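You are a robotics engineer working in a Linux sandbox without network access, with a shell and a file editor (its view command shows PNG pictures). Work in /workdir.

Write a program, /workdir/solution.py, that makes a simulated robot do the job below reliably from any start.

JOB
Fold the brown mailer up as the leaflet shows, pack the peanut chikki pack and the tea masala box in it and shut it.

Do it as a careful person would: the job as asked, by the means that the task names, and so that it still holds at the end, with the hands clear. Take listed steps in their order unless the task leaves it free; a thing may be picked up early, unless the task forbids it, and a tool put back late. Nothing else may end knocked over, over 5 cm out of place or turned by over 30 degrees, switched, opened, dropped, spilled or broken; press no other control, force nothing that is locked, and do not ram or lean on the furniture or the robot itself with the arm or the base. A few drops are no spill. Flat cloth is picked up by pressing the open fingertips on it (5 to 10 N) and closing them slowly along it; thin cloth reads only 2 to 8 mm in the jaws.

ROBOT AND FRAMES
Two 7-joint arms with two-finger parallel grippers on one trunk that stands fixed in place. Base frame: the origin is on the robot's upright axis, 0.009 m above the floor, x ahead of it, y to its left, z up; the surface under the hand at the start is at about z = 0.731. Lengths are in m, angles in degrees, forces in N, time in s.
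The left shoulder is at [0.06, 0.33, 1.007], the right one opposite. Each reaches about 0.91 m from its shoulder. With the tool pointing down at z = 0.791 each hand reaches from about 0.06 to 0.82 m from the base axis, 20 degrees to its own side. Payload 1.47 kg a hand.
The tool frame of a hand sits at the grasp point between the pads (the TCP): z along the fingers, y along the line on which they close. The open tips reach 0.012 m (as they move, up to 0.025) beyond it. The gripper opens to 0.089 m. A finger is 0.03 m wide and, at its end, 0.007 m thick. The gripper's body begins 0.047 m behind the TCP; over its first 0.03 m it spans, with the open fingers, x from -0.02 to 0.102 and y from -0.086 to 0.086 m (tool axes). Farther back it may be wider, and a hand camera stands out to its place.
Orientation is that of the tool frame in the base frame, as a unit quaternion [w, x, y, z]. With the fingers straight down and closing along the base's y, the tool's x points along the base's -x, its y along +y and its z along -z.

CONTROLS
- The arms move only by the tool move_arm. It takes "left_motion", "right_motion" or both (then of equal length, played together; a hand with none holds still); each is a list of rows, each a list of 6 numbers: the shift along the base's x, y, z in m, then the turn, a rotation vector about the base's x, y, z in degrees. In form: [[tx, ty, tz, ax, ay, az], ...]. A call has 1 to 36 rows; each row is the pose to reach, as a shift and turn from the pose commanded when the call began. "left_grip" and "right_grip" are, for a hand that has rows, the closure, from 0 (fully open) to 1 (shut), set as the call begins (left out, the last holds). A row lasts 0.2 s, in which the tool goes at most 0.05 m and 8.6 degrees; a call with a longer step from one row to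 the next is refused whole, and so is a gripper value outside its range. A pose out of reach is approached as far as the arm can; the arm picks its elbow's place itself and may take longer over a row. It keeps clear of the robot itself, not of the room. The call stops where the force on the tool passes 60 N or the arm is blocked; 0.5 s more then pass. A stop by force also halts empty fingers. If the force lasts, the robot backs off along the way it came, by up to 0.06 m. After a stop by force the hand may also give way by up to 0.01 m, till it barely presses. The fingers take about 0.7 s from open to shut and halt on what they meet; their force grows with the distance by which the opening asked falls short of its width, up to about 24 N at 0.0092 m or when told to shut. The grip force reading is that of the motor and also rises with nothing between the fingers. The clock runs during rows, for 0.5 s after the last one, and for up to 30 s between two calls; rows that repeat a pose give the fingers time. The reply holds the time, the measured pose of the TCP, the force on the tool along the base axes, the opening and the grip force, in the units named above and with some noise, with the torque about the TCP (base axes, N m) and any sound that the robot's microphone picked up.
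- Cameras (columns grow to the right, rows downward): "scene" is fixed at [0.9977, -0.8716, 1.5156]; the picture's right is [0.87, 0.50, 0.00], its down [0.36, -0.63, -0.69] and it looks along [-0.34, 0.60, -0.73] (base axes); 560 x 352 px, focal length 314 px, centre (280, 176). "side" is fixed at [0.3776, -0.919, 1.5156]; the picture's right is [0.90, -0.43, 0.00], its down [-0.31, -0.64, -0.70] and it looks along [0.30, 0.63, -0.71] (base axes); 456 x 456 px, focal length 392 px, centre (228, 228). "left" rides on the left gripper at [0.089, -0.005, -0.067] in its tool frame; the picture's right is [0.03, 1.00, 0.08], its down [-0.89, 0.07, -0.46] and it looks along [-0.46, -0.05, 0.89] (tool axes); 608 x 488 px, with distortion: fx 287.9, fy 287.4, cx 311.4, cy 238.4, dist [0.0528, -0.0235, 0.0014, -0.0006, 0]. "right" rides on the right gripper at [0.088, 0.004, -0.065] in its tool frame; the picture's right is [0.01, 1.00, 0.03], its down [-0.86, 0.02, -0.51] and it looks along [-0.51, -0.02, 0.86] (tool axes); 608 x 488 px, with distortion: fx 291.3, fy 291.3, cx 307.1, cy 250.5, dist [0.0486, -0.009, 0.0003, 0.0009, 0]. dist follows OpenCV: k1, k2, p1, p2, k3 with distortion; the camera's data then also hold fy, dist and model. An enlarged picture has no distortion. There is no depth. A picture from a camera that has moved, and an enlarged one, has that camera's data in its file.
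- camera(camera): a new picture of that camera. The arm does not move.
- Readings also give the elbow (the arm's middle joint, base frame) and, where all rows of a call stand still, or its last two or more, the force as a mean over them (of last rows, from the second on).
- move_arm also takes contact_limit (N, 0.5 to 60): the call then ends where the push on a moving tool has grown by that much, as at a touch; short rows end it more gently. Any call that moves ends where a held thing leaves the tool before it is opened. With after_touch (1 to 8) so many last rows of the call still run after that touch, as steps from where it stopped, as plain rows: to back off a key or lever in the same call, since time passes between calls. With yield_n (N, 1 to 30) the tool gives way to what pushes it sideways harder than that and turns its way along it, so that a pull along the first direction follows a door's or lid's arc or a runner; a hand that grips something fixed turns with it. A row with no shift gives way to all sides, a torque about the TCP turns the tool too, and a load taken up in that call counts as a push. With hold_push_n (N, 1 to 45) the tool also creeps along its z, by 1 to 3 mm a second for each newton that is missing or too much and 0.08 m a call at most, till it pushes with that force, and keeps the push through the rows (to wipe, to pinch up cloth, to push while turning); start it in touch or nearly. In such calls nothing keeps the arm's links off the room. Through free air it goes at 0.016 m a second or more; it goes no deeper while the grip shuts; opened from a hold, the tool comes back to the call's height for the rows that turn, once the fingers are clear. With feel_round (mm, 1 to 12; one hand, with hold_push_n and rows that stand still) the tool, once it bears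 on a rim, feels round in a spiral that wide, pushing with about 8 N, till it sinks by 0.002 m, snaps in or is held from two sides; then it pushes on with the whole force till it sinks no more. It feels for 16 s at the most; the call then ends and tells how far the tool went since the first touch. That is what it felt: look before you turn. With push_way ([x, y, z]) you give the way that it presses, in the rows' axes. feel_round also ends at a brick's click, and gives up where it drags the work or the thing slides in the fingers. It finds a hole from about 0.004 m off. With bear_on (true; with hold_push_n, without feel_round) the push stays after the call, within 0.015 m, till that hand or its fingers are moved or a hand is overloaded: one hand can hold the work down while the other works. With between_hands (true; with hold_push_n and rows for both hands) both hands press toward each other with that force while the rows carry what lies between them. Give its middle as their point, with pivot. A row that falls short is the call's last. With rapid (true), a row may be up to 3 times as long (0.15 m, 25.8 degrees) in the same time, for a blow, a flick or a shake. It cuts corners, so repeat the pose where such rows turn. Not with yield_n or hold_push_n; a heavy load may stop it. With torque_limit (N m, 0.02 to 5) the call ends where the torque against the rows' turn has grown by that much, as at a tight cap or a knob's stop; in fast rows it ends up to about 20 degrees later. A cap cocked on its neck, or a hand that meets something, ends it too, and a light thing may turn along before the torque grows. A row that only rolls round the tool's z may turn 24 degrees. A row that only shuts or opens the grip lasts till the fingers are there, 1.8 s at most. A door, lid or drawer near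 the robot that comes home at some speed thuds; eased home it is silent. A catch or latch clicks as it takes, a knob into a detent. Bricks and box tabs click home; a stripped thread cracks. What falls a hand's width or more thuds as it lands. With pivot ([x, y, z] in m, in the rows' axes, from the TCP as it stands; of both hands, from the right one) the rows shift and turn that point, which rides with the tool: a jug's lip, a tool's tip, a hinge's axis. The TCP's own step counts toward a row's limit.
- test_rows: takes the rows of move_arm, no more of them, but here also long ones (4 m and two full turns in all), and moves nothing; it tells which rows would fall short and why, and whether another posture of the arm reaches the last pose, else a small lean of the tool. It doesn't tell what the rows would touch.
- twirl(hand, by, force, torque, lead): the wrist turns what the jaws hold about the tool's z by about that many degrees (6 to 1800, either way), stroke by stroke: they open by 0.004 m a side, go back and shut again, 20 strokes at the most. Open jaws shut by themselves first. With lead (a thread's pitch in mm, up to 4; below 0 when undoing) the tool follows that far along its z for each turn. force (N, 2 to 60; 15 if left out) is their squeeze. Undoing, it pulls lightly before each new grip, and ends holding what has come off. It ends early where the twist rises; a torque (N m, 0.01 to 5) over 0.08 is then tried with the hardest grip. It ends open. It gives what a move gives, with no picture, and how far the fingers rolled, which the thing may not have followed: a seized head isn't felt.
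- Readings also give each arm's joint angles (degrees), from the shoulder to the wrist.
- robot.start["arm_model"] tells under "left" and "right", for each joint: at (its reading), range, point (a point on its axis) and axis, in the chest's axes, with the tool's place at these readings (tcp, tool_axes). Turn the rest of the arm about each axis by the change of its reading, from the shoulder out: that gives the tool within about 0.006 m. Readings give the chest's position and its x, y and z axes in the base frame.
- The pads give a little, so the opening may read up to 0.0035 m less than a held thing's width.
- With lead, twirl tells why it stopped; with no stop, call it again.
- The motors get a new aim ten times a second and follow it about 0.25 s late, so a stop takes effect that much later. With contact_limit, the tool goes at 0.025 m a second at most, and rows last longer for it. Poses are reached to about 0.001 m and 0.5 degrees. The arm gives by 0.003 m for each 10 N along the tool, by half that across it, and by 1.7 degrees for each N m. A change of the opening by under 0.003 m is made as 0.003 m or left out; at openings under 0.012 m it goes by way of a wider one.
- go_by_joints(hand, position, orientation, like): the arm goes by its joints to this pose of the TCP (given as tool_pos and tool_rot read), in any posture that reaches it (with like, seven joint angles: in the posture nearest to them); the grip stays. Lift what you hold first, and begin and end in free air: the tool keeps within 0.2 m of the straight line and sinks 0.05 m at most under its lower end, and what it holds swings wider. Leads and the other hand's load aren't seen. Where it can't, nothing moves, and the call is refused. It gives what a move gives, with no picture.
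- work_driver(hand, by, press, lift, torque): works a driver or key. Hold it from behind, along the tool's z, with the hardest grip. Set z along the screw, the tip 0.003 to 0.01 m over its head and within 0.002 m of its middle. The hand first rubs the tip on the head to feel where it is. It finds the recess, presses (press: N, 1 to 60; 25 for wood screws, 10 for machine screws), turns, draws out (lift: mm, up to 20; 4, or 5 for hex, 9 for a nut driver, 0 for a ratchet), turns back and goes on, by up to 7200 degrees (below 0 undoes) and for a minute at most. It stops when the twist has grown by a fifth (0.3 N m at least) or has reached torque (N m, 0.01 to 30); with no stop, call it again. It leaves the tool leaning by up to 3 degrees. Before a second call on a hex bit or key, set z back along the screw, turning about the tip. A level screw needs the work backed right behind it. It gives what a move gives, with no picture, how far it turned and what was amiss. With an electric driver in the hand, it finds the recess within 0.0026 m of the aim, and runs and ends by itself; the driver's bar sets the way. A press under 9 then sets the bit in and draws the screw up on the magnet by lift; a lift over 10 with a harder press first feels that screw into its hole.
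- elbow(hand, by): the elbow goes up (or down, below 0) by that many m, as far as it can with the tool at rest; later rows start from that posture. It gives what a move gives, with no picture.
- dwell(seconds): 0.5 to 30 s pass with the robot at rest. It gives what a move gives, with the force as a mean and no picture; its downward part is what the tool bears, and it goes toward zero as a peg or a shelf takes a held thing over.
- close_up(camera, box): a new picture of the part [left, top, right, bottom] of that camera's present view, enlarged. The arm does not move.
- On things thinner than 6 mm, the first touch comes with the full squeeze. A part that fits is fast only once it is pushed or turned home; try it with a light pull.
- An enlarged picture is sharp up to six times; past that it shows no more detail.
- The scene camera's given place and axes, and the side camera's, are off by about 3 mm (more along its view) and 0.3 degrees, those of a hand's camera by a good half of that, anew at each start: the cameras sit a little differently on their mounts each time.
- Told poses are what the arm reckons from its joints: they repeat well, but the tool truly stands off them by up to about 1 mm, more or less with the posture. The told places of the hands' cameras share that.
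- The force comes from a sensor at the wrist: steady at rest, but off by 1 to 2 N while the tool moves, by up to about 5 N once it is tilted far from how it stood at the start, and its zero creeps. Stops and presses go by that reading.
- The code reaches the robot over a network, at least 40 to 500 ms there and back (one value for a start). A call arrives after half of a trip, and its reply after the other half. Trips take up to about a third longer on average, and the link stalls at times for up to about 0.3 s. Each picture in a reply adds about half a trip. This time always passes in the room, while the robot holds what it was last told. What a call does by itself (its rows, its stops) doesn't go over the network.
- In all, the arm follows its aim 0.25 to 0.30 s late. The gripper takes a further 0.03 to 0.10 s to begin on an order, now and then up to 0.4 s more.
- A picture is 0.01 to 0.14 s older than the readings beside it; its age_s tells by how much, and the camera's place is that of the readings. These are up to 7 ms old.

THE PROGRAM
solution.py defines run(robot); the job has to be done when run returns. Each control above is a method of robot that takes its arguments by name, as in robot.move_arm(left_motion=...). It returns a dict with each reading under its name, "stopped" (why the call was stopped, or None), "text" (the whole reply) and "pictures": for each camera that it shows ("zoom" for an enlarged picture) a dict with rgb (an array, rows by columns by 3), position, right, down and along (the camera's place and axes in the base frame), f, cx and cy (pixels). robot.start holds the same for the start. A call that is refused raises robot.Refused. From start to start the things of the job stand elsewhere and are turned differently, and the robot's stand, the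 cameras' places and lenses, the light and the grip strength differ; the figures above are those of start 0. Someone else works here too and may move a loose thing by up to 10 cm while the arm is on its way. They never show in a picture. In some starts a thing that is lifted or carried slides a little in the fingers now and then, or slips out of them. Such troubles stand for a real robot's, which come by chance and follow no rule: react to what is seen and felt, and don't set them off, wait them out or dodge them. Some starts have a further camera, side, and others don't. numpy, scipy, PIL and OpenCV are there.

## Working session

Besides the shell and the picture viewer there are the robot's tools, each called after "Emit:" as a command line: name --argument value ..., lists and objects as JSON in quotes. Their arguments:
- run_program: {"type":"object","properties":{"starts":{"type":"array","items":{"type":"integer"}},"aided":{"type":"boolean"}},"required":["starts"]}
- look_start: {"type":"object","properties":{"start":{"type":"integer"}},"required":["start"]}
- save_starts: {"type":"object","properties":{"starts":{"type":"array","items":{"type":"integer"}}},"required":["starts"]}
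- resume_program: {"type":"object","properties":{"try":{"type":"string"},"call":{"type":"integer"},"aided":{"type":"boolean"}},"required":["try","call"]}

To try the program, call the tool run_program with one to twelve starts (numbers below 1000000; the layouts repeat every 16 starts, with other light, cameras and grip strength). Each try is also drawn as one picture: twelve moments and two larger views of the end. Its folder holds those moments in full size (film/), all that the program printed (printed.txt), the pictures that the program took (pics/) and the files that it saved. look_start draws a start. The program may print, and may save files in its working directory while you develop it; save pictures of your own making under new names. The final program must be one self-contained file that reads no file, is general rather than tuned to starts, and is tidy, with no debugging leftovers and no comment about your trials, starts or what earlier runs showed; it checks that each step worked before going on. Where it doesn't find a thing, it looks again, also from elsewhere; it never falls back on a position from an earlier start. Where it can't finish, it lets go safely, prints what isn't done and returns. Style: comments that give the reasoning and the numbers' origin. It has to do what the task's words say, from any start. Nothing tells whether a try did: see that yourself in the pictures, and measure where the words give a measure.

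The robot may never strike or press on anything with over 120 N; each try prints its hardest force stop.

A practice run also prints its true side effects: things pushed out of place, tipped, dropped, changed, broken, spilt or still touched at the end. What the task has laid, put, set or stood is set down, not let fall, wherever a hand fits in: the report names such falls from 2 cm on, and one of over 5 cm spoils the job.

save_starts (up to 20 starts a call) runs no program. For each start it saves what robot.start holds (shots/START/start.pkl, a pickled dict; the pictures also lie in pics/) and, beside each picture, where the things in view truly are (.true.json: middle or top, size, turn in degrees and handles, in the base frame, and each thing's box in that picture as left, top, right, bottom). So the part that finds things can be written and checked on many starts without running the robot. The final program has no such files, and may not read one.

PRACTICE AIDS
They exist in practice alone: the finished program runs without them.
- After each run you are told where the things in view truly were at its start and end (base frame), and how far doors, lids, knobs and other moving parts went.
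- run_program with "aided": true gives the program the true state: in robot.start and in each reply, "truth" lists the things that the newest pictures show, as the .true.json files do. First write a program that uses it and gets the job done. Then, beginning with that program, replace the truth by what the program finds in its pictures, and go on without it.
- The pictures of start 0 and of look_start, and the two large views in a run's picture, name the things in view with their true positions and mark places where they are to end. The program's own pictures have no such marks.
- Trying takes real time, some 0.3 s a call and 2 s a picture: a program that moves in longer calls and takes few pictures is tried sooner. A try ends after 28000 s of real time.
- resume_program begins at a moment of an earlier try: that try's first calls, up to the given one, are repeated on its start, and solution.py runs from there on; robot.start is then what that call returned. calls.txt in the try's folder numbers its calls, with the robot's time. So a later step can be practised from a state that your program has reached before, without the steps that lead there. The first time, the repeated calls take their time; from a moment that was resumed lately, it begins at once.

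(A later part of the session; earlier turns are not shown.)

```bash
cd /workdir && cat dev/p1_core.py; cat dev/exp5.py; cat dev/shim.py
```

```text
"""Fold the brown mailer, pack the peanut chikki pack and the tea masala box in it, and shut it.

The order is the leaflet's: back and front wall, their ears, the side walls rolled in over the ears till their
tabs click into the base, and after the packing the lid's flap, its wings and the lid. One hand holds the mailer
while the other one folds. The card keeps only about 0.6 of a bend beyond its first 20 degrees, so each crease is
bent well past its goal. A hand camera measures the result of each step, and what has not worked is done again.

Lengths are in mm, angles in degrees, forces in N. Strokes are written in the mailer's frame: its origin is on the
table under the middle of the base, u points toward the lid, v to the left and w up.
"""
import re
from contextlib import contextmanager, suppress
from itertools import product

import cv2
import numpy as np
from scipy.ndimage import map_coordinates
from scipy.optimize import least_squares
from scipy.spatial.transform import Rotation

U, V, W = np.eye(3)


class Failed(Exception):
    """A step did not work."""


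def sin(degrees):
    return np.sin(np.radians(degrees))


def cos(degrees):
    return np.cos(np.radians(degrees))


def heading(degrees):
    return np.array([cos(degrees), sin(degrees), 0.0])


def turn(axis, degrees):
    return cv2.Rodrigues(np.asarray(axis, float) * np.radians(degrees))[0]


def turn_between(start, end):
    """Rotation vector, in degrees, that takes one orientation to another."""
    return Rotation.from_matrix(end @ start.T).as_rotvec(degrees=True)


def between(*keys, every=8.0):
    """The keys (numbers or tuples) with more filled in, so that no number changes by more than `every`."""
    keys = np.array(keys, float)
    filled = [keys[0]]
    for a, b in zip(keys, keys[1:]):
        filled += list(np.linspace(a, b, int(np.ceil(np.abs(b - a).max() / every)) + 1)[1:])
    return filled


def grid(*values):
    """All points with the given values of x, y and z; two of each give the corners of a box."""
    return np.stack(np.meshgrid(*values), -1).reshape(-1, 3).astype(float)


# ---------------------------------------------------------------- the things

# Colours are told by weighted sums of log red, green and blue, taken against the grey table, which cancels light
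# and colour cast. In warmth, card is about 0.7. In green, the tea box is 0.25 to 0.6 and card -0.2. Orange also
# weighs brightness, as card in deep shade is as warm as the chikki pack: card stays under 1.0, the pack over 1.2.
WARM, GREEN, ORANGE = np.array([(2.0, -1.0, -1.0), (-1.0, 1.0, 0.0), (2.4, -1.0, -1.0)])

MIDDLE = (570.0, 0.0, 735.0)  # where both arms work best, at the table's nominal height; the search begins there
PACK = (86.0, 44.0, 19.0)  # rough size of either pack, till it is measured
CARD = 3.0  # thickness
RIDGE, WALL = 66.3, 10.0  # height and thickness of a finished side wall


def rectangle(u0, u1, v0, v1):
    return [(u0, v0), (u1, v0), (u1, v1), (u0, v1)]


def blank_panels():
    """The die-cut of this mailer, as measured on the flat blank; the survey checks it against the pictures.
    Gives name: (parent, a point of the crease, the crease's axis, outline)."""
    flap = [(221, -77), (260, -77), (272, -71), (278, -58), (278, 58), (272, 71), (260, 77), (221, 77)]
    ear = [(57, 90), (114.5, 90), (113, 115), (99.5, 139.5), (61, 139.5), (57, 135.5)]
    wing = [(119.5, 81), (215, 81), (197, 136), (163, 136), (144, 123), (128, 106), (121, 92)]
    panels = {
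        'base': (None, None, None, rectangle(-54, 54, -93, 93)),
        'front wall': ('base', (-54, 0), V, rectangle(-117, -54, -90, 90)),
        'back wall': ('base', (54, 0), -V, rectangle(54, 117, -90, 90)),
        'lid': ('back wall', (117, 0), -V, rectangle(117, 221, -81, 81)),
        'tuck flap': ('lid', (221, 0), -V, flap),
    }
    for side, s in (('left ', 1), ('right ', -1)):
        for name, parent, line, outline in (
                ('front ear', 'front wall', 90, [(-u, v) for u, v in ear]),
                ('back ear', 'back wall', 90, ear),
                ('outer wall', 'base', 93, rectangle(-55.5, 55.5, 93, 156)),
                ('wall top', side + 'outer wall', 156, rectangle(-51.5, 51.5, 156, 163.3)),
                ('inner wall', side + 'wall top', 163.3, [(-51, 163.3), (51, 163.3), (48, 223.5), (-48, 223.5)]),
                ('lid wing', 'lid', 81, wing)):
            panels[side + name] = (parent, (0, s * line), s * U, [(u, s * v) for u, v in outline])
    return panels


PANELS = blank_panels()


def panel_place(name, folds):
    """(shift, rotation) that take a panel's flat (u, v, 0) to its mid-plane with the creases at `folds`."""
    parent, point, axis, _ = PANELS[name]
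    if parent is None:
        return W * CARD / 2, np.eye(3)
    shift, rotation = panel_place(parent, folds)
    folded = rotation @ turn(axis, folds.get(name, 0.0))
    return shift + (rotation - folded) @ (*point, 0.0), folded


class Pack:
    """What is known of a pack: the middle of its underside (None till it is seen), its heading and its size."""

    def __init__(self, name, tint, thresholds):
        self.name, self.tint, self.thresholds, self.threshold = name, tint, thresholds, thresholds[0]
        self.origin, self.yaw, self.size = None, 0.0, np.array(PACK)

    def parts(self):
        """Its corners, in the robot's frame."""
        return [self.origin + grid((-0.5, 0.5), (-0.5, 0.5), (0, 1)) * self.size @ turn(W, self.yaw).T]


class Mailer:
    """What is known of the mailer: its frame in the robot's, and the angle of each crease."""

    tint, threshold = WARM, 0.33

    def __init__(self):
        self.origin, self.yaw, self.squared = np.array(MIDDLE), 0.0, False
        self.folds = {name: 0.0 for name in PANELS if name != 'base'}

    @property
    def axes(self):
        return turn(W, self.yaw)

    def parts(self):
        """The corners of each panel, in the robot's frame."""
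        parts = []
        for name, (*_, outline) in PANELS.items():
            shift, rotation = panel_place(name, self.folds)
            corners = np.array([(u, v, w) for u, v in outline for w in (-CARD / 2, CARD / 2)])
            parts.append(self.origin + (shift + corners @ rotation.T) @ self.axes.T)
        return parts

    def raised(self, name):
        """Whether the panel has left the table."""
        return name != 'base' and (self.folds[name] != 0 or self.raised(PANELS[name][0]))


# ---------------------------------------------------------------- poses: (position of the TCP, rotation matrix)

def tool(camera, front=0.0, out=0.0):
    """Fingers down with the hand's camera toward the heading `camera`; then the hand leans to the front and out."""
    return turn(U, -out) @ turn(V, -front) @ turn(W, camera) @ np.diag([1.0, -1.0, -1.0])


def upright(rotation):
    """The orientation without its lean."""
    return Rotation.align_vectors([-W], [rotation[:, 2]])[0].as_matrix() @ rotation


def tip_z(opening):
    """How far the tips reach past the TCP: they swing on 55 mm links, from 12 mm when open to 25 mm when shut."""
    return np.sqrt(55.0 ** 2 - (opening / 2 - 9.0) ** 2) - 30.0


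def put(point, rotation, local):
    """The pose that brings the tool's point `local` to `point`."""
    return np.asarray(point, float) - rotation @ local, rotation


def moved(pose, by):
    return pose[0] + np.asarray(by, float), pose[1]


def tips_at(point, rotation, opening=0.0):
    """The pose with `point` midway between the fingertips."""
    return put(point, rotation, (0.0, 0.0, tip_z(opening)))


def tip_on(point, rotation, opening=0.0, fingers=(-1, 1), normal=W):
    """The pose in which those fingers (by the sign of their tool y) just touch a face at `point`.
    A tip is 30 mm wide with cut corners, and 6 mm thick with a 13 mm rib that begins 9 mm up."""
    corners = np.array([(s * x, finger * (opening / 2 + y), tip_z(opening) - up)
                        for x, y, up in ((12, 0, 0), (12, 6, 0), (15, 0, 3), (15, 6, 3), (5, 13, 9))
                        for s in (-1, 1) for finger in fingers])
    middle = np.array([0.0, np.mean(fingers) * (opening / 2 + 3), tip_z(opening)])
    standoff = ((middle - corners) @ rotation.T @ normal).max()
    return put(point + standoff * normal, rotation, middle)


def behind(panel, spot, folds, rotation, opening=0.0, fingers=(-1, 1)):
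    """The pose with the tips on a panel's outer face, at the place `spot` of the flat blank."""
    shift, axes = panel_place(panel, folds)
    return tip_on(shift + axes @ (*spot, -CARD / 2), rotation, opening, fingers, -axes[:, 2])


def pinching(panel, spot, folds, flat):
    """The pose with the shut tips on a panel at `spot`. On the flat blank the tool would stand at `flat`."""
    shift, axes = panel_place(panel, folds)
    return tips_at(shift + axes @ (*spot, 0.0), axes @ flat)


def in_rows(poses, step):
    """The way from the first pose through the others, cut into rows that the robot takes (under 8.6 degrees)."""
    rows = []
    for (start, start_rotation), (end, end_rotation) in zip(poses, poses[1:]):
        twist = turn_between(start_rotation, end_rotation)
        count = int(np.ceil(max(np.linalg.norm(end - start) / step, np.linalg.norm(twist) / 8.2, 1.0)))
        rows += [(start + (end - start) * part, turn(twist, part) @ start_rotation)
                 for part in np.arange(1, count + 1) / count]
    return rows


# ---------------------------------------------------------------- the arms

WIDEST = 88.9
STANDBY = np.array([-130.0, 260.0, 230.0])  # in front of and beside the mailer, as high as its open lid


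class Arm:
    """The kinematics of one arm, from the robot's own model of it."""

    def __init__(self, model, chest):
        self.at = np.array(model['at'])
        self.low, self.high = np.array(model['range']).T
        self.points = np.array(model['point']) * 1000 + chest
        self.axes = np.array(model['axis']) / np.linalg.norm(model['axis'], axis=1)[:, None]
        self.tcp = np.array(model['tcp']) * 1000 + chest
        self.tool = Rotation.from_matrix(np.array(model['tool_axes']).T).as_matrix()
        self.shoulder = self.points[1]

    def forward(self, joints):
        """The TCP's position and orientation, their Jacobians, and points along the arm from elbow to hand."""
        shift, rotation, points, axes = np.zeros(3), np.eye(3), [], []
        for point, axis, angle in zip(self.points, self.axes, joints - self.at):
            points.append(shift + rotation @ point)
            axes.append(rotation @ axis)
            rotation = rotation @ turn(axis, angle)
            shift = points[-1] - rotation @ point
        tcp = shift + rotation @ self.tcp
        rotation = rotation @ self.tool
        limb = np.vstack([np.linspace(points[3], points[5], 6), tcp - np.outer((220, 160, 100), rotation[:, 2])])
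        return tcp, rotation, np.cross(axes, tcp - points).T, np.transpose(axes), limb

    def solve(self, pose, joints):
        """The joints nearest to those given that reach a pose, and by how many mm they miss it."""
        lever = 300.0  # mm that weigh as much as a radian: the length of hand and wrist
        for _ in range(40):
            position, rotation, linear, angular, _ = self.forward(joints)
            error = np.r_[(pose[0] - position) / lever, np.radians(turn_between(rotation, pose[1]))]
            if np.linalg.norm(error) * lever < 0.3:
                break
            jacobian = np.vstack([linear / lever, angular])
            step = jacobian.T @ np.linalg.solve(jacobian @ jacobian.T + 1e-3 * np.eye(6), error)
            joints = np.clip(joints + np.degrees(step) * min(1, 0.3 / np.abs(step).max()), self.low, self.high)
        return joints, np.linalg.norm(error) * lever


class Hand:
    """One hand, driven in the mailer's frame. The right one sees that frame mirrored, so each stroke
    is written once, for the left hand and the left half of the blank."""

    def __init__(self, robot, mailer, name):
        self.robot, self.mailer, self.name, self.other = robot, mailer, name, None
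        self.side = 1 if name == 'left' else -1
        self.mirror = np.diag([1.0, self.side, 1.0])
        self.arm = Arm(robot.start['arm_model'][name], np.array(robot.start['chest position']) * 1000)
        self.reply = robot.start
        self.target = self.measured()  # the commanded pose, in the robot's frame
        self.zero = np.zeros(3)  # the force sensor's reading in free air
        self.mount = np.zeros(6)  # how far the camera sits off its told place and axes
        self.load = None  # the force with which it leans on the work
        self.busy = self.carrying = False
        self.clicks = 0

    def own(self, panel):
        """The name of a left-hand panel on this hand's side."""
        return panel.replace('left', self.name)

    def reading(self, what):
        return np.array(self.reply[f'{self.name}_{what}'], float)

    def measured(self):
        return self.reading('tool_pos') * 1000, Rotation.from_quat(np.roll(self.reading('tool_rot'), -1)).as_matrix()

    @property
    def axes(self):
        return self.mailer.axes @ self.mirror

    def local(self, point):
        return (point - self.mailer.origin) @ self.axes

    def to_base(self, pose):
        return self.mailer.origin + self.axes @ pose[0], self.axes @ pose[1] @ self.mirror

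    @property
    def aim(self):
        return self.local(self.target[0]), self.axes.T @ self.target[1] @ self.mirror

    @property
    def position(self):
        return self.local(self.measured()[0])

    @property
    def opening(self):
        return float(self.reading('opening')) * 1000

    @property
    def force(self):
        return self.axes.T @ (self.reading('ft_force') - self.zero)

    def limb(self):
        return self.arm.forward(self.reading('joint angles'))[4]

    def parts(self):
        """Boxes round the fingers and knuckles (the first four), palm, camera and forearm, in the robot's frame."""
        (position, rotation), half, tip = self.measured(), self.opening / 2, tip_z(self.opening)
        boxes = [grid((-x, x), (s * (half - 2), s * y), z) for s in (-1, 1)
                 for x, y, z in ((17, half + 14, (tip - 50, tip + 2)), (10, half / 2 + 66, (-90, tip - 40)))]
        boxes += [grid((-58, 35), (-53, 53), (-170, -45)), grid((30, 115), (-20, 20), (-125, -55))]
        link = grid((-50, 50), (-50, 50), (-50, 50))
        return [position + box @ rotation.T for box in boxes] + [point + link for point in self.limb()[:7]]

    def go(self, *poses, grip=None, step=40.0, settle=0, touch=None):
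        """Move through the poses, `step` mm a row at most, with the jaws going to `grip` mm.
        `settle` rows at the end stand still, which gives the jaws time and a mean force.
        With `touch` the move ends where it meets that force, and tells whether it did; other stops are failures."""
        rows = in_rows([self.target, *map(self.to_base, poses)], step)
        rows += rows[-1:] * settle
< truncated lines 338-426 >
... cannot roll right round, so both ways round and several elbow swings are tried, small ones first."""
        first, rows = self.to_base(poses[0]), in_rows([poses[0], *poses], 50)
        reach = first[0] - self.arm.shoulder
        inward = -self.side * np.degrees(np.arctan2(reach[1], reach[0]))
        postures = []
        for swing in (0, 35, -35, 70, -70):
            for roll in (-110, 0, 110):
                joints, miss = self.arm.solve(first, np.array([inward - swing, 0, swing, 110, 0, 80, roll]))
                if miss < 1:
                    room = self.room(joints, rows, staying)
                    postures.append((room - 0.1 * abs(swing), room, joints.tolist()))
            if postures and max(postures)[0] > 15:
                break
        if not postures:
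            raise Failed(f"the work is out of the {self.name} hand's reach")
        return max(postures)[1:]

    def reaches(self, poses):
        return self.posture([(STANDBY, upright(poses[0][1])), *poses])[0] >= 0

    def swing_to(self, pose, then=(), staying=False):
        """Go to a pose high over the table by the joints, in a posture that suits the poses to come."""
        position, rotation = self.to_base(pose)
        goal = dict(hand=self.name, position=(position / 1000).tolist(), like=self.posture([pose, *then], staying)[1],
                    orientation=np.roll(Rotation.from_matrix(rotation).as_quat(), 1).tolist())
        try:
            self.reply = self.robot.go_by_joints(**goal)
        except self.robot.Refused:  # too wide a swing: travel first and change posture there
            self.go((pose[0], self.aim[1]))
            self.reply = self.robot.go_by_joints(**goal)
        self.target = position, rotation
        if self.reply['stopped']:
            self.target = self.measured()
            raise Failed(f'the {self.name} arm was stopped')

    def enter(self, way_in, work=(), grip=0.0, staying=False):
        """From standby along `way_in`, in a posture that also suits the poses of the `work` to come.
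        The last leg feels its way; brushing a flap takes under 8 N."""
        self.swing_to((STANDBY, upright(way_in[0][1])), [*way_in, *work], staying)
        self.busy = True
        self.go(*way_in[:-1], grip=grip, settle=2)
        self.zero = self.reading('ft_force')
        if self.go(way_in[-1], settle=2, touch=8):
            raise Failed(f'something is in the way of the {self.name} hand')

    def leave(self, *way_out):
        """Along `way_out` to standby."""
        self.load = None
        self.go(*way_out, (STANDBY, upright((way_out[-1] if way_out else self.aim)[1])))
        self.busy = False

    def back_out(self):
        """Let go from any state: set down what is carried, ease off, open, and draw back along the fingers."""
        if self.carrying:
            self.shift(-120 * W, touch=4)
        if self.load is not None:
            self.let_up()
            self.shift(2 * W)
        self.carrying = False
        self.go(self.aim, grip=self.opening + 10, settle=2)
        position, rotation = moved(self.aim, -55 * self.aim[1][:, 2])
        self.leave((position, rotation), (np.r_[position[:2], STANDBY[2] + 40], rotation))


def let_go(hand):
    """Get both hands clear; one that holds the mailer goes last."""
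    for each in sorted((hand, hand.other), key=lambda each: each.load is not None):
        for _ in range(3):
            if each.busy:
                with suppress(Failed, hand.robot.Refused):
                    each.back_out()
def test(hand, push, resist, rows, panel='front wall', edge=(-117, 32), camera=90, dz=0.1):
    out, opening = heading(camera + 90), 75.0
    grip = turn(heading(camera), -5.5) @ tool(camera)
    def edge_at(angle):
        shift, axes = panel_place(panel, {panel: angle})
        return shift + axes @ (*edge, 0.0), axes
    def at(outside, w):
        return tip_on((*edge, w) + outside * out, grip, opening, [-1])
    log('TEST', push, resist, rows, dz)
    if not hand.busy:
        hand.enter([at(-10, w) for w in (70, 35, 6)], (), grip=opening)
        hand.bear(3 * W, within=8); hand.table = hand.position[2] - at(-10, CARD)[0][2]; log('table', hand.table, hand.give())
    table = hand.table
    hand.go(at(-10, table + 5) if hand.position[2] < 30 else hand.aim, at(7, table + 5), at(7, table + 0.1 + dz), step=8)
    hand.go(at(-1, table + dz), step=3, settle=2)
    hand.bear(push * out, within=6)
    give = hand.give(); offset = hand.aim[0] + give @ hand.force - edge_at(0)[0]; log('est', hand.aim[0] + give @ hand.force, 'aim', hand.aim[0])
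    for part in rows:
        arc = []
        for angle in part:
            point, axes = edge_at(angle)
            arc.append((point + offset - give @ axes @ (push * out - resist * min(1, angle / 10) * W), grip))
        hand.go(*arc, settle=2); hand.other.reply = hand.reply
        log('   at', angle, 'along/perp', axes.T @ hand.force, 'holder', hand.other.force, hand.other.position)
    pass
    hand.shift(20 * out, step=15)
def run(robot):
    robot = Spy(robot); robot.verbose = 2
    mailer = Mailer(); hands = Hand(robot, mailer, 'left'), Hand(robot, mailer, 'right'); hands[0].other, hands[1].other = hands[::-1]
    mailer.origin[:] = 568.4, -23.9, 746.6; mailer.yaw = -.5; mailer.folds.update({'back wall': 72, 'right lid wing': 3})
    hand = hands[1]; globals()['check_hold'] = lambda *a: None
    out = heading(180); grip = hand.aim[1]; panel = 'front wall'; edge = (-117, 32)
    hand.zero = hand.reading('ft_force') - hand.axes @ (-7, 0, 0); log('raw', hand.reading('ft_force'), hand.position)
    def edge_at(angle):
        shift, axes = panel_place(panel, {panel: angle})
        return shift + axes @ (*edge, 0.0), axes
    give = hand.give(); offset = hand.aim[0] + give @ hand.force - edge_at(0)[0]
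    pic = robot.camera(camera='right')['pictures']['right']
    d = hand.to_base((edge_at(0)[0], grip))[0] / 1000 - pic['position']; w = d @ pic['along']
    c = np.array([pic['cx'] + pic['f'] * (d @ pic['right']) / w, pic['cy'] + pic['f'] * (d @ pic['down']) / w]).astype(int).tolist()
    def snap():
        r = robot.close_up(camera='right', box=[c[0] - 50, c[1] - 40, c[0] + 50, c[1] + 40]); log([(t['name'], t['now']) for t in r['truth'] if 'front wall' in t['name']])
    snap()
    for part in [(2, 5), (10, 15), (20,), (25,), (30,), (35, 40)]:
        arc = []
        for angle in part:
            point, axes = edge_at(angle)
            arc.append((point + offset - give @ axes @ (7.5 * out - 2.1 * min(1, angle / 10) * W), grip))
        hand.go(*arc, settle=2)
        log('   at', angle, 'along/perp', axes.T @ hand.force); snap()
    hand.shift(20 * out, step=15, settle=3)


# ================================================================ dev shim
np.set_printoptions(precision=1, suppress=True, linewidth=200)
LOG = open('log.txt', 'w')
def log(*a): print(*a, file=LOG, flush=True)
def short(n): return ''.join(w[0] for w in n.split())
import sys
class Spy:
    def __init__(s, robot):
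        s.r = robot; s.Refused = robot.Refused; s.hands = {}; s.verbose = vars(robot).get("verbose", 1); s.start = dict(robot.start)
        if 'left_tool_pos' not in s.start: s.start.update(robot.dwell(seconds=.5))
        s.start.setdefault('arm_model', ARM_MODEL); s.start.setdefault('chest position', [0, 0, 1.007])
    def __getattr__(s, n): return getattr(s.r, n)
    def move_arm(s, **k):
        r = s.r.move_arm(**k)
        if r['stopped'] and 'as was asked' not in r['text'] and 'stopped touch' not in r['text']: log('  NOTE #%d' % s.r._n, repr(r['stopped'])[:60], [l[:110] for l in r['text'].split('\n') if 'stopped' in l or 'left the' in l])
        return r
def _wrap(name):
    f = getattr(Hand, name)
    def g(self, *a, **k):
        r = f(self, *a, **k); fr = sys._getframe(1); names = []
        while fr and len(names) < 3: names.append(fr.f_code.co_name); fr = fr.f_back
        txt = [l[:260] for l in self.reply['text'].split('\n') if l and not l.startswith(('time_s', 'left_', 'right_', 'chest', 'left joints', 'right joints', 'stops so far'))]
        hits = ''
        if name == 'swing_to' and (self.dbg[0] < 12 or self.robot.verbose > 1): txt.append('poor reach %.0f %s' % (self.dbg[0], np.round(self.dbg[1])))
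        if getattr(self.robot.r, 'local', 0) is True:
            hits = ' '.join('%s-%s:%.0f' % (*kk, v) for kk, v in self.robot.r.hits.items() if v > .2 and (kk[0][0] == self.name[0].upper() or kk[0][2:] not in ('finger', 'pad'))); self.robot.r.hits = {}
        if self.robot.verbose > 1 or txt or (self.robot.verbose and 'bear' not in names and 'let_up' not in names and (hits or names[0] not in ('enter', 'leave'))):
            log('#%d' % self.robot.r._n, name if name != 'go' else '', '<'.join(n for n in names[:2] if n not in ('g', 'shift')), self.name[0], self.position, 'F', self.force, 'o%.1f' % self.opening, txt or '', hits)
        return r
    setattr(Hand, name, g)
_wrap('go'); _wrap('swing_to')
_posture = Hand.posture
def _p(self, *a): self.dbg = _posture(self, *a); return self.dbg
Hand.posture = _p
_bear = Hand.bear
def _b(self, force, within):
    r = _bear(self, force, within)
    if sys._getframe(1).f_code.co_name in ('press_home', 'holding_ears', 'slide') or not r: log('#%d' % self.robot.r._n, 'BEAR', sys._getframe(1).f_code.co_name, self.name[0], self.position, force, 'F', self.force, r, 'o%.1f' % self.opening, vars(self.robot.r).get('tab', {}).get(self.name, ''))
    return r
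Hand.bear = _b
_print = print
def print(*a, **k):
    _print(*a, **k)
    if not k: log('  NOTE', *a)
CAMS = {}; DIGITS = 0
def zoom(hand, P, half=110, camera='scene'):
    if getattr(hand.robot.r, 'local', 0) is True: return
    try:
        if camera not in CAMS: CAMS.update(hand.robot.camera(camera=camera)['pictures'])
    except hand.robot.Refused: return
    cam = CAMS[camera]; d = hand.to_base((np.array(P, float), np.eye(3)))[0] / 1000 - cam['position']; w = d @ cam['along']
    c = np.array([cam['cx'] + cam['f'] * (d @ cam['right']) / w, cam['cy'] + cam['f'] * (d @ cam['down']) / w]); H, Wd = cam['rgb'].shape[:2]
    r = half / 1000 * cam['f'] / w; rx = r * Wd / H
    hand.robot.close_up(camera=camera, box=[max(0, int(c[0] - rx)), max(0, int(c[1] - r)), min(Wd, int(c[0] + rx)), min(H, int(c[1] + r))])
def true_state(robot, mailer, cams=('scene',), tag='', take=True, th=(), quiet=False):
    th = dict(th)
    for c in cams:
        rep = robot.camera(camera=c); CAMS.update(rep['pictures'])
        for t in rep['truth']: th[t['name'].replace('brown mailer ', '')] = t
    folds = dict(mailer.folds); folds.update({n: t['now'] for n, t in th.items() if n in folds})
    a, b = [], []
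    for n, t in th.items():
        chain = []; p = PANELS[n][0] if n in folds else 'base'
        while p != 'base': chain.append(p); p = PANELS[p][0]
        if n in folds and ('wall' in n or n in ('lid', 'tuck flap')) and all(c in th for c in chain):
            sh, R = panel_place(n, folds); a.append(sh + R @ (*PANELS[n][1], 0)); b.append(np.array(t['pivot']) * 1000)
    origin, yaw = mailer.origin, mailer.yaw
    if 'brown mailer' in th: t = th['brown mailer']; a.append((0, 0, 1.5)); b.append(np.r_[t['centre'][:2], t['foot_top_z'][0] + .0015] * 1000)
    if len(a) > 1 and np.ptp(np.array(a)[:, :2], axis=0).max() > 50:
        a, b = np.array(a, float), np.array(b); za = a[:, :2] @ [1, 1j]; zb = b[:, :2] @ [1, 1j]
        q = ((zb - zb.mean()) * np.conj(za - za.mean())).sum(); q /= abs(q); o = zb.mean() - q * za.mean()
        origin, yaw = np.array([o.real, o.imag, mailer.origin[2] or (b - a)[:, 2].mean()]), np.degrees(np.angle(q))
    if not quiet: log('  TRUTH', tag, '#%d' % robot.r._n, ' '.join('%s=%.*f' % (short(n), DIGITS, t['now']) for n, t in sorted(th.items()) if n in folds and abs(t['now']) > 1.5), '|', origin, '%.1f' % yaw)
    if take: mailer.origin, mailer.yaw, mailer.folds = origin, yaw, folds
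    return th
import pickle, copy, time
REC = []; LOCAL = False; TRUE = Mailer(); TRUE.origin[2] = 0; THINGS = {}; OVERRIDE = True
_view = View.__init__
def _vi(self, hand, picture, grey=None):
    _view(self, hand, picture, grey)
    keep = lambda h: {k: v for k, v in h.reply.items() if k.startswith(h.name)}
    REC.append(dict(n=hand.robot.r._n, hand=hand.name, picture={k: v for k, v in picture.items() if k != 'rgb'}, zoom=grey is not None, reply={**keep(hand), **keep(hand.other)}, mount=hand.mount.copy(),
                    origin=hand.mailer.origin.copy(), yaw=hand.mailer.yaw, folds=dict(hand.mailer.folds), by=[f.function for f in __import__('inspect').stack(0)[1:6]], truth=hand.robot.last.get('truth')))
    pickle.dump(REC, open('rec.pkl', 'wb'))
View.__init__ = _vi
def _keep(name):
    def f(s, **k): s.last = getattr(s.r, name)(**k); return s.last
    setattr(Spy, name, f)
_keep('camera'); _keep('close_up')
def _seen(f):
    def g(hand, *a):
        h = hand[0] if f.__name__ == 'survey' else hand; m = h.mailer; err = None; n0 = len(REC)
        if not LOCAL:
            try: f(hand, *a)
            except Failed as e: err = e
        th = {t['name'].replace('brown mailer ', ''): t for x in REC[n0:] for t in x['truth'] or ()} if not LOCAL else {t['name'].replace('brown mailer ', ''): t for t in h.robot.truth()}
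        if f.__name__ == 'see_pack':
            p = a[0]; t = th.get(p.name)
            if LOCAL: p.origin, p.yaw, p.size = np.array((*np.array(t['centre'][:2]) * 1000, m.origin[2])), t['yaw'], np.array(t['size']) * 1000; look(hand_beside(h, p.origin), p.origin, -120, 25)
            if not err: log('  PACK', p.name[0], '#%d' % h.robot.r._n, m.axes.T @ (p.origin - m.origin), '%.0f' % ((p.yaw - m.yaw) % 180), p.size, *(['err', p.origin[:2] - np.array(t['centre'][:2]) * 1000, '%.1f' % ((p.yaw - t['yaw'] + 90) % 180 - 90), p.size - np.array(t['size']) * 1000] if t else []))
        else:
            if th: TRUE.folds = dict(m.folds); true_state(h.robot, TRUE, (), th=th, quiet=True)
            if LOCAL:
                m.origin[:], m.yaw = TRUE.origin, TRUE.yaw; m.folds.update({n: x if abs(x) > 1 else 0. for n, x in TRUE.folds.items()})
                look(h, m.origin + 20 * U, 115, 160)
            d = m.axes.T @ (m.origin - TRUE.origin); bad = {n: m.folds[n] - x for n, x in TRUE.folds.items() if abs(m.folds[n] - x) > 2.5} if th else {}
            log('  SEEN', '#%d' % h.robot.r._n, ' '.join('%s=%.0f%s' % (short(n), x, '(%+.0f)' % bad[n] if n in bad else '') for n, x in sorted(m.folds.items()) if abs(x) > 1.5 or n in bad), '|', m.origin, '%.1f' % m.yaw,
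                *(['err', d, '%.1f' % (m.yaw - TRUE.yaw)] if th and not LOCAL else []), err or '', *([hand[0].mount, hand[1].mount] if f.__name__ == 'survey' else []))
        if err: raise err
    return g
survey, see_mailer, see_pack = map(_seen, (survey, see_mailer, see_pack))
_run = run
def run(robot):
    global LOCAL, View
    LOCAL = getattr(robot, 'local', 0) is True and not getattr(robot, 'eyes', 0)
    if LOCAL: View = lambda *a: None
    _run(Spy(robot))
```

```bash
cd /workdir && sed -n 332,428p dev/p1_core.py; cat dev/mk.sh
```

```text
    def go(self, *poses, grip=None, step=40.0, settle=0, touch=None):
        """Move through the poses, `step` mm a row at most, with the jaws going to `grip` mm.
        `settle` rows at the end stand still, which gives the jaws time and a mean force.
        With `touch` the move ends where it meets that force, and tells whether it did; other stops are failures."""
        rows = in_rows([self.target, *map(self.to_base, poses)], step)
        rows += rows[-1:] * settle
        options = {'contact_limit': touch} if touch else {}
        if grip is not None:
            options[self.name + '_grip'] = float(np.clip(1 - grip / WIDEST, 0, 1))
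        while rows:
            done, (start, start_rotation) = min(len(rows), 36), self.target
            options[self.name + '_motion'] = [
                np.r_[(position - start) / 1000, turn_between(start_rotation, rotation)].tolist()
                for position, rotation in rows[:done]]
            self.reply = self.robot.move_arm(**options)
            text, stopped = self.reply['text'], self.reply['stopped']
            self.clicks += text.count('click')
            self.target = self.measured() if stopped or 'out of reach' in text else rows[done - 1]
            if stopped:
                self.other.bear_again(self.reply)
                if 'left the tool' not in text:
                    if touch:
                        return True
                    raise Failed(f'the {self.name} hand was stopped')
                if self.carrying:
                    self.carrying = False
                    raise Failed('the pack slipped out of the fingers')
                # Card that has touched both fingers counts as held, so sliding off it ends a call too: go on.
                row = re.search(r'stopped in row (\d+)', text)
                done = (int(row[1]) if row else done) - 1
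            rows = rows[done:]
        return False

    def shift(self, by, **options):
        return self.go(moved(self.aim, by), **options)

    def pinch(self, pose, **options):
        """Shut the jaws on the card."""
        self.go(pose, grip=0, settle=3, **options)
        if not 0.3 * CARD < self.opening < 2.5 * CARD:
            raise Failed(f'the {self.name} hand missed the card')

    def give(self):
        """mm that the tips give way per newton: from the joint servos' stiffness (N m/rad) and the wrist's own."""
        _, rotation, linear, *_ = self.arm.forward(self.reading('joint angles'))
        servos = linear @ np.diag(1e-3 / np.array([1330, 1330, 880, 880, 880, 700, 700])) @ linear.T
        return self.axes.T @ (servos + rotation @ np.diag([0.17, 0.17, 0.33]) @ rotation.T) @ self.axes

    def bear(self, force, within):
        """Lean on what lies ahead till it pushes back with `force`. False if nothing does within so many mm.
        The arm is the spring, so its aim goes as deep as it gives, and not quite along the force."""
        size, start, self.load = np.linalg.norm(force), self.position, None
        for _ in range(12):
            missing = force - self.force
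            if abs(missing @ force) / size < 0.8 + 0.1 * size:
                self.load = force
                return True
            if np.linalg.norm(self.position - start) > within:
                break
            self.shift(-0.9 * self.give() @ missing, step=4, settle=2, touch=60)
        return False

    def bear_again(self, reply):
        """A stop of the other hand takes this one's push off as well."""
        if self.load is not None:
            self.reply = reply
            self.target = moved(self.measured(), -self.axes @ self.give() @ self.force)
            self.bear(self.load, within=10)

    def let_up(self):
        """Take the load off the way it was put on, so that nothing is dragged."""
        self.load = None
        self.shift(self.give() @ self.force, step=5)

    def room(self, joints, rows, staying):
        """Degrees left to the nearest joint stop while the arm follows the rows; below 0 if it cannot.
        A joint that has to race (50 degrees a row), as near a straight wrist, counts like a stop, and so does
        nearing the other arm (links 100 mm thick). A hand that is `staying` keeps its arm on its own side."""
        least, other = 25.0, self.other.limb()
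        for pose in rows:
            before = joints
            joints, miss = self.arm.solve(self.to_base(pose), before)
            limb = self.arm.forward(joints)[4]
            gap = np.linalg.norm(limb[:, None] - other, axis=2).min() - 100
            if staying:
                gap = min(gap, self.side * limb[0, 1] - 100, self.local(limb[5])[1] - 20)
            least = min(least, *(joints - self.arm.low), *(self.arm.high - joints), 50 - np.abs(joints - before).max(),
                        gap / 2, -miss if miss > 1 else least)
            if least < -30:
                break
        return least

    def posture(self, poses, staying=False):
        """(room, joints) of the posture at the first pose from which the others are best followed.
        The wrist cannot roll right round, so both ways round and several elbow swings are tried, small ones first."""
        first, rows = self.to_base(poses[0]), in_rows([poses[0], *poses], 50)
        reach = first[0] - self.arm.shoulder
cd /workdir; cat dev/p1_core.py $(ls dev/p2_eyes.py 2>/dev/null) dev/p3_job.py dev/shim.py dev/armmodel.py ${1:-dev/exp.py} > solution.py; python3 -m py_compile solution.py
```

```bash
cd /workdir && grep -n "" runs/048_start126/log.txt | awk -F: '$1>0' | sed -n '/holding_ears/,$p' | head -60 | cut -c1-220
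```

```text
115:#310  holding_ears<__enter__ r [ 2.8 83.7 79. ] F [-0.2  0.1  3.9] o84.4  
116:#311  holding_ears<__enter__ r [ 2.9 83.9 81.6] F [ 0.1 -0.   5.1] o72.8  
117:#312  holding_ears<__enter__ r [ 2.7 83.9 83. ] F [ 0.5 -0.   4.7] o60.5  
118:#313  holding_ears<__enter__ r [ 2.2 84.  82.8] F [0.4 0.2 5.4] o50.8  
119:#314  holding_ears<__enter__ r [ 1.8 83.9 82.7] F [0.  0.  5.6] o40.8  
120:#315  holding_ears<__enter__ r [ 2.7 83.8 81.8] F [-0.5  0.6  8. ] o30.4  
121:#319  pinch<holding_ears l [-5.6 90.3 51.1] F [-0.1  2.2  0.3] o3.2  
122:#322 BEAR holding_ears l [-7.6 89.5 47.9] [ 0.  0. 30.] F [-1.7  0.5 27.3] True o2.9 
123:#323 swing_to look<see_mailer r [-38.7 147.5 330.1] F [ 0.2 -0.1 -0.3] o30.8  
124:#324  look<see_mailer r [-39.1 147.9 330.6] F [ 0.2 -0.2 -0.3] o88.8  
125:  SEEN #326 bw=87 fw=81 lbe=94(+3) lfe=93 rbe=92 rfe=92 riw=13 rlw=2 row=56 rwt=32 | [571.1  -1.7 741. ] -3.7 err [-0.7 -1.  -0.5] -0.1 
126:#330  roll_in<lock_wall r [ -1.1 105.4  77.2] F [0.8 1.5 0.1] o50.1  
127:#331  roll_in<lock_wall r [-2.2 83.  54.6] F [-1.6  1.2  0.1] o50.4  
128:#332  roll_in<lock_wall r [-1.5 80.2 54. ] F [-2.2  1.8  0.5] o46.4  
129:#333  roll_in<lock_wall r [-1.3 77.8 52.3] F [-3.2  2.8  2.9] o41.2  
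130:  NOTE #334 'stopped in row 1 (right hand): the held thing left the tool ['stopped in row 1 (right hand): the held thing left the tool; the commanded pose is now the measured one']
131:#337  roll_in<lock_wall r [-1.9 76.6 50. ] F [-0.4  2.2  3.9] o37.2  
132:#338  roll_in<lock_wall r [-3.  77.4 45.3] F [-0.8  5.1  1.7] o32.8  
133:#339  roll_in<lock_wall r [-2.2 79.4 42.5] F [-0.7  3.3  4. ] o27.6  
134:#340  roll_in<lock_wall r [-2.2 82.2 41.5] F [-0.3  2.8  3.9] o21.2  
135:#341  roll_in<lock_wall r [-2.7 89.7 42.8] F [-2.1 -1.5 -0.7] o9.2  
136:#343 BEAR press_home r [-3.3 89.8 41.8] [ 0.  0. 15.] F [-0.8 -0.2 13.5] True o9.2 
137:#344 BEAR press_home r [-3.4 89.8 41.4] [ 0.  0. 26.] F [ 0.2  0.7 24.4] True o9.2 
138:#346  press_home<roll_in r [-6.3 89.3 40.1] F [ 1.9 -0.4  1.8] o10.0  
139:#347  press_home<roll_in r [-6.1 89.3 38.7] F [-2.8  0.2 36.8] o10.4  
140:#347 BEAR press_home r [-6.1 89.3 38.7] [ 0.  0. 38.] F [-2.8  0.2 36.8] True o10.4 
141:#348 BEAR press_home r [-6.2 89.3 38.4] [ 0.  0. 48.] F [ 1.   0.7 43.8] True o10.0 
142:#350  roll_in<lock_wall r [-6.6 89.8 39.6] F [-0.8 -0.  -0.2] o24.8  
143:#355  roll_in<lock_wall r [ -0.8 105.1  76.2] F [ 0.1 -0.2 -0.2] o49.7  
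144:#356  roll_in<lock_wall r [-1.1 82.5 55.3] F [-0.5  0.9 -0.9] o50.1  
145:#357  roll_in<lock_wall r [-1.5 79.7 53. ] F [-0.2  0.7 -0.7] o46.4  
146:#358  roll_in<lock_wall r [-1.9 76.7 51.4] F [-0.5  1.5 -0.6] o42.4  
147:#359  roll_in<lock_wall r [-2.  75.8 47.5] F [-1.5  1.5  0.5] o36.8  
148:#360  roll_in<lock_wall r [-1.2 77.  45.4] F [-1.9  3.7  0.7] o32.4  
149:#361  roll_in<lock_wall r [-0.6 79.7 43.2] F [-0.5  3.6  2.4] o26.4  
150:#362  roll_in<lock_wall r [-1.9 81.6 40.3] F [0.1 2.2 2.1] o21.6  
151:#363  roll_in<lock_wall r [-2.8 89.3 42.9] F [-2.  -2.4 -3. ] o9.2  
152:#365 BEAR press_home r [-4.7 88.4 40.9] [ 0.  0. 15.] F [ 1.7 -0.2 14.9] True o9.2 
153:#368 BEAR press_home r [-7.8 88.  39.6] [ 0.  0. 26.] F [ 0.7  1.1 23.7] True o9.2 
154:#370  press_home<roll_in r [-7.8 87.8 40. ] F [-1.7 -1.7  1.1] o10.8  
155:#371  press_home<roll_in r [-6.4 87.4 39. ] F [-6.6 -3.  34.5] o11.2  
156:#371 BEAR press_home r [-6.4 87.4 39. ] [ 0.  0. 38.] F [-6.6 -3.  34.5] True o11.2 
157:#373 BEAR press_home r [-6.1 87.7 39.1] [ 0.  0. 48.] F [-2.   1.  42.5] True o10.8 
158:#375  roll_in<lock_wall r [-7.6 88.2 39.6] F [-0.4 -1.2  1.3] o24.8  
159:#380  roll_in<lock_wall r [  0.6 108.1  77. ] F [0.6 5.6 2.5] o50.1  
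160:#381  roll_in<lock_wall r [ 0.2 83.9 57.2] F [-0.6  3.3  4.1] o50.8  
161:  NOTE #382 'stopped in row 1 (right hand): the held thing left the tool ['stopped in row 1 (right hand): the held thing left the tool; the commanded pose is now the measured one']
162:#384  roll_in<lock_wall r [-0.8 80.8 55.1] F [1.7 1.9 0.6] o46.8  
163:#385  roll_in<lock_wall r [-0.6 77.5 54.5] F [0.1 2.8 5.1] o43.2  
164:#386  roll_in<lock_wall r [-1.  75.4 54.3] F [-1.4  2.4 10.8] o39.6  
165:#387  roll_in<lock_wall r [ 1.1 75.6 51.2] F [-4.2 -5.   1.8] o34.8 ['the right forearm leant on something, up to 30 N'] 
166:#388  roll_in<lock_wall r [-2.4 78.7 41.6] F [-0.2  1.9  2.5] o24.8 ['the right forearm leant on something, up to 25 N'] 
167:#389  roll_in<lock_wall r [-2.5 80.  41.2] F [-0.4 -1.6  2.6] o21.6  
168:  NOTE #390 'stopped in row 3 (right hand): the held thing left the tool ['stopped in row 3 (right hand): the held thing left the tool; the commanded pose is now the measured one']
169:#392  roll_in<lock_wall r [-2.9 88.5 43.2] F [-0.4 -3.8 -0.6] o9.2  
170:#394 BEAR press_home r [-3.1 88.7 42.2] [ 0.  0. 15.] F [-2.  -1.5 13.4] True o9.2 
171:#395 BEAR press_home r [-3.  88.7 41.7] [ 0.  0. 26.] F [-2.9  2.5 28.4] True o9.2 
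172:#397  press_home<roll_in r [-4.8 88.6 41.8] F [1.1 1.4 0.2] o9.6  
173:#398  press_home<roll_in r [-4.7 88.4 39.3] F [-2.8  1.4 34.3] o10.4  
174:#398 BEAR press_home r [-4.7 88.4 39.3] [ 0.  0. 38.] F [-2.8  1.4 34.3] True o10.4 
```

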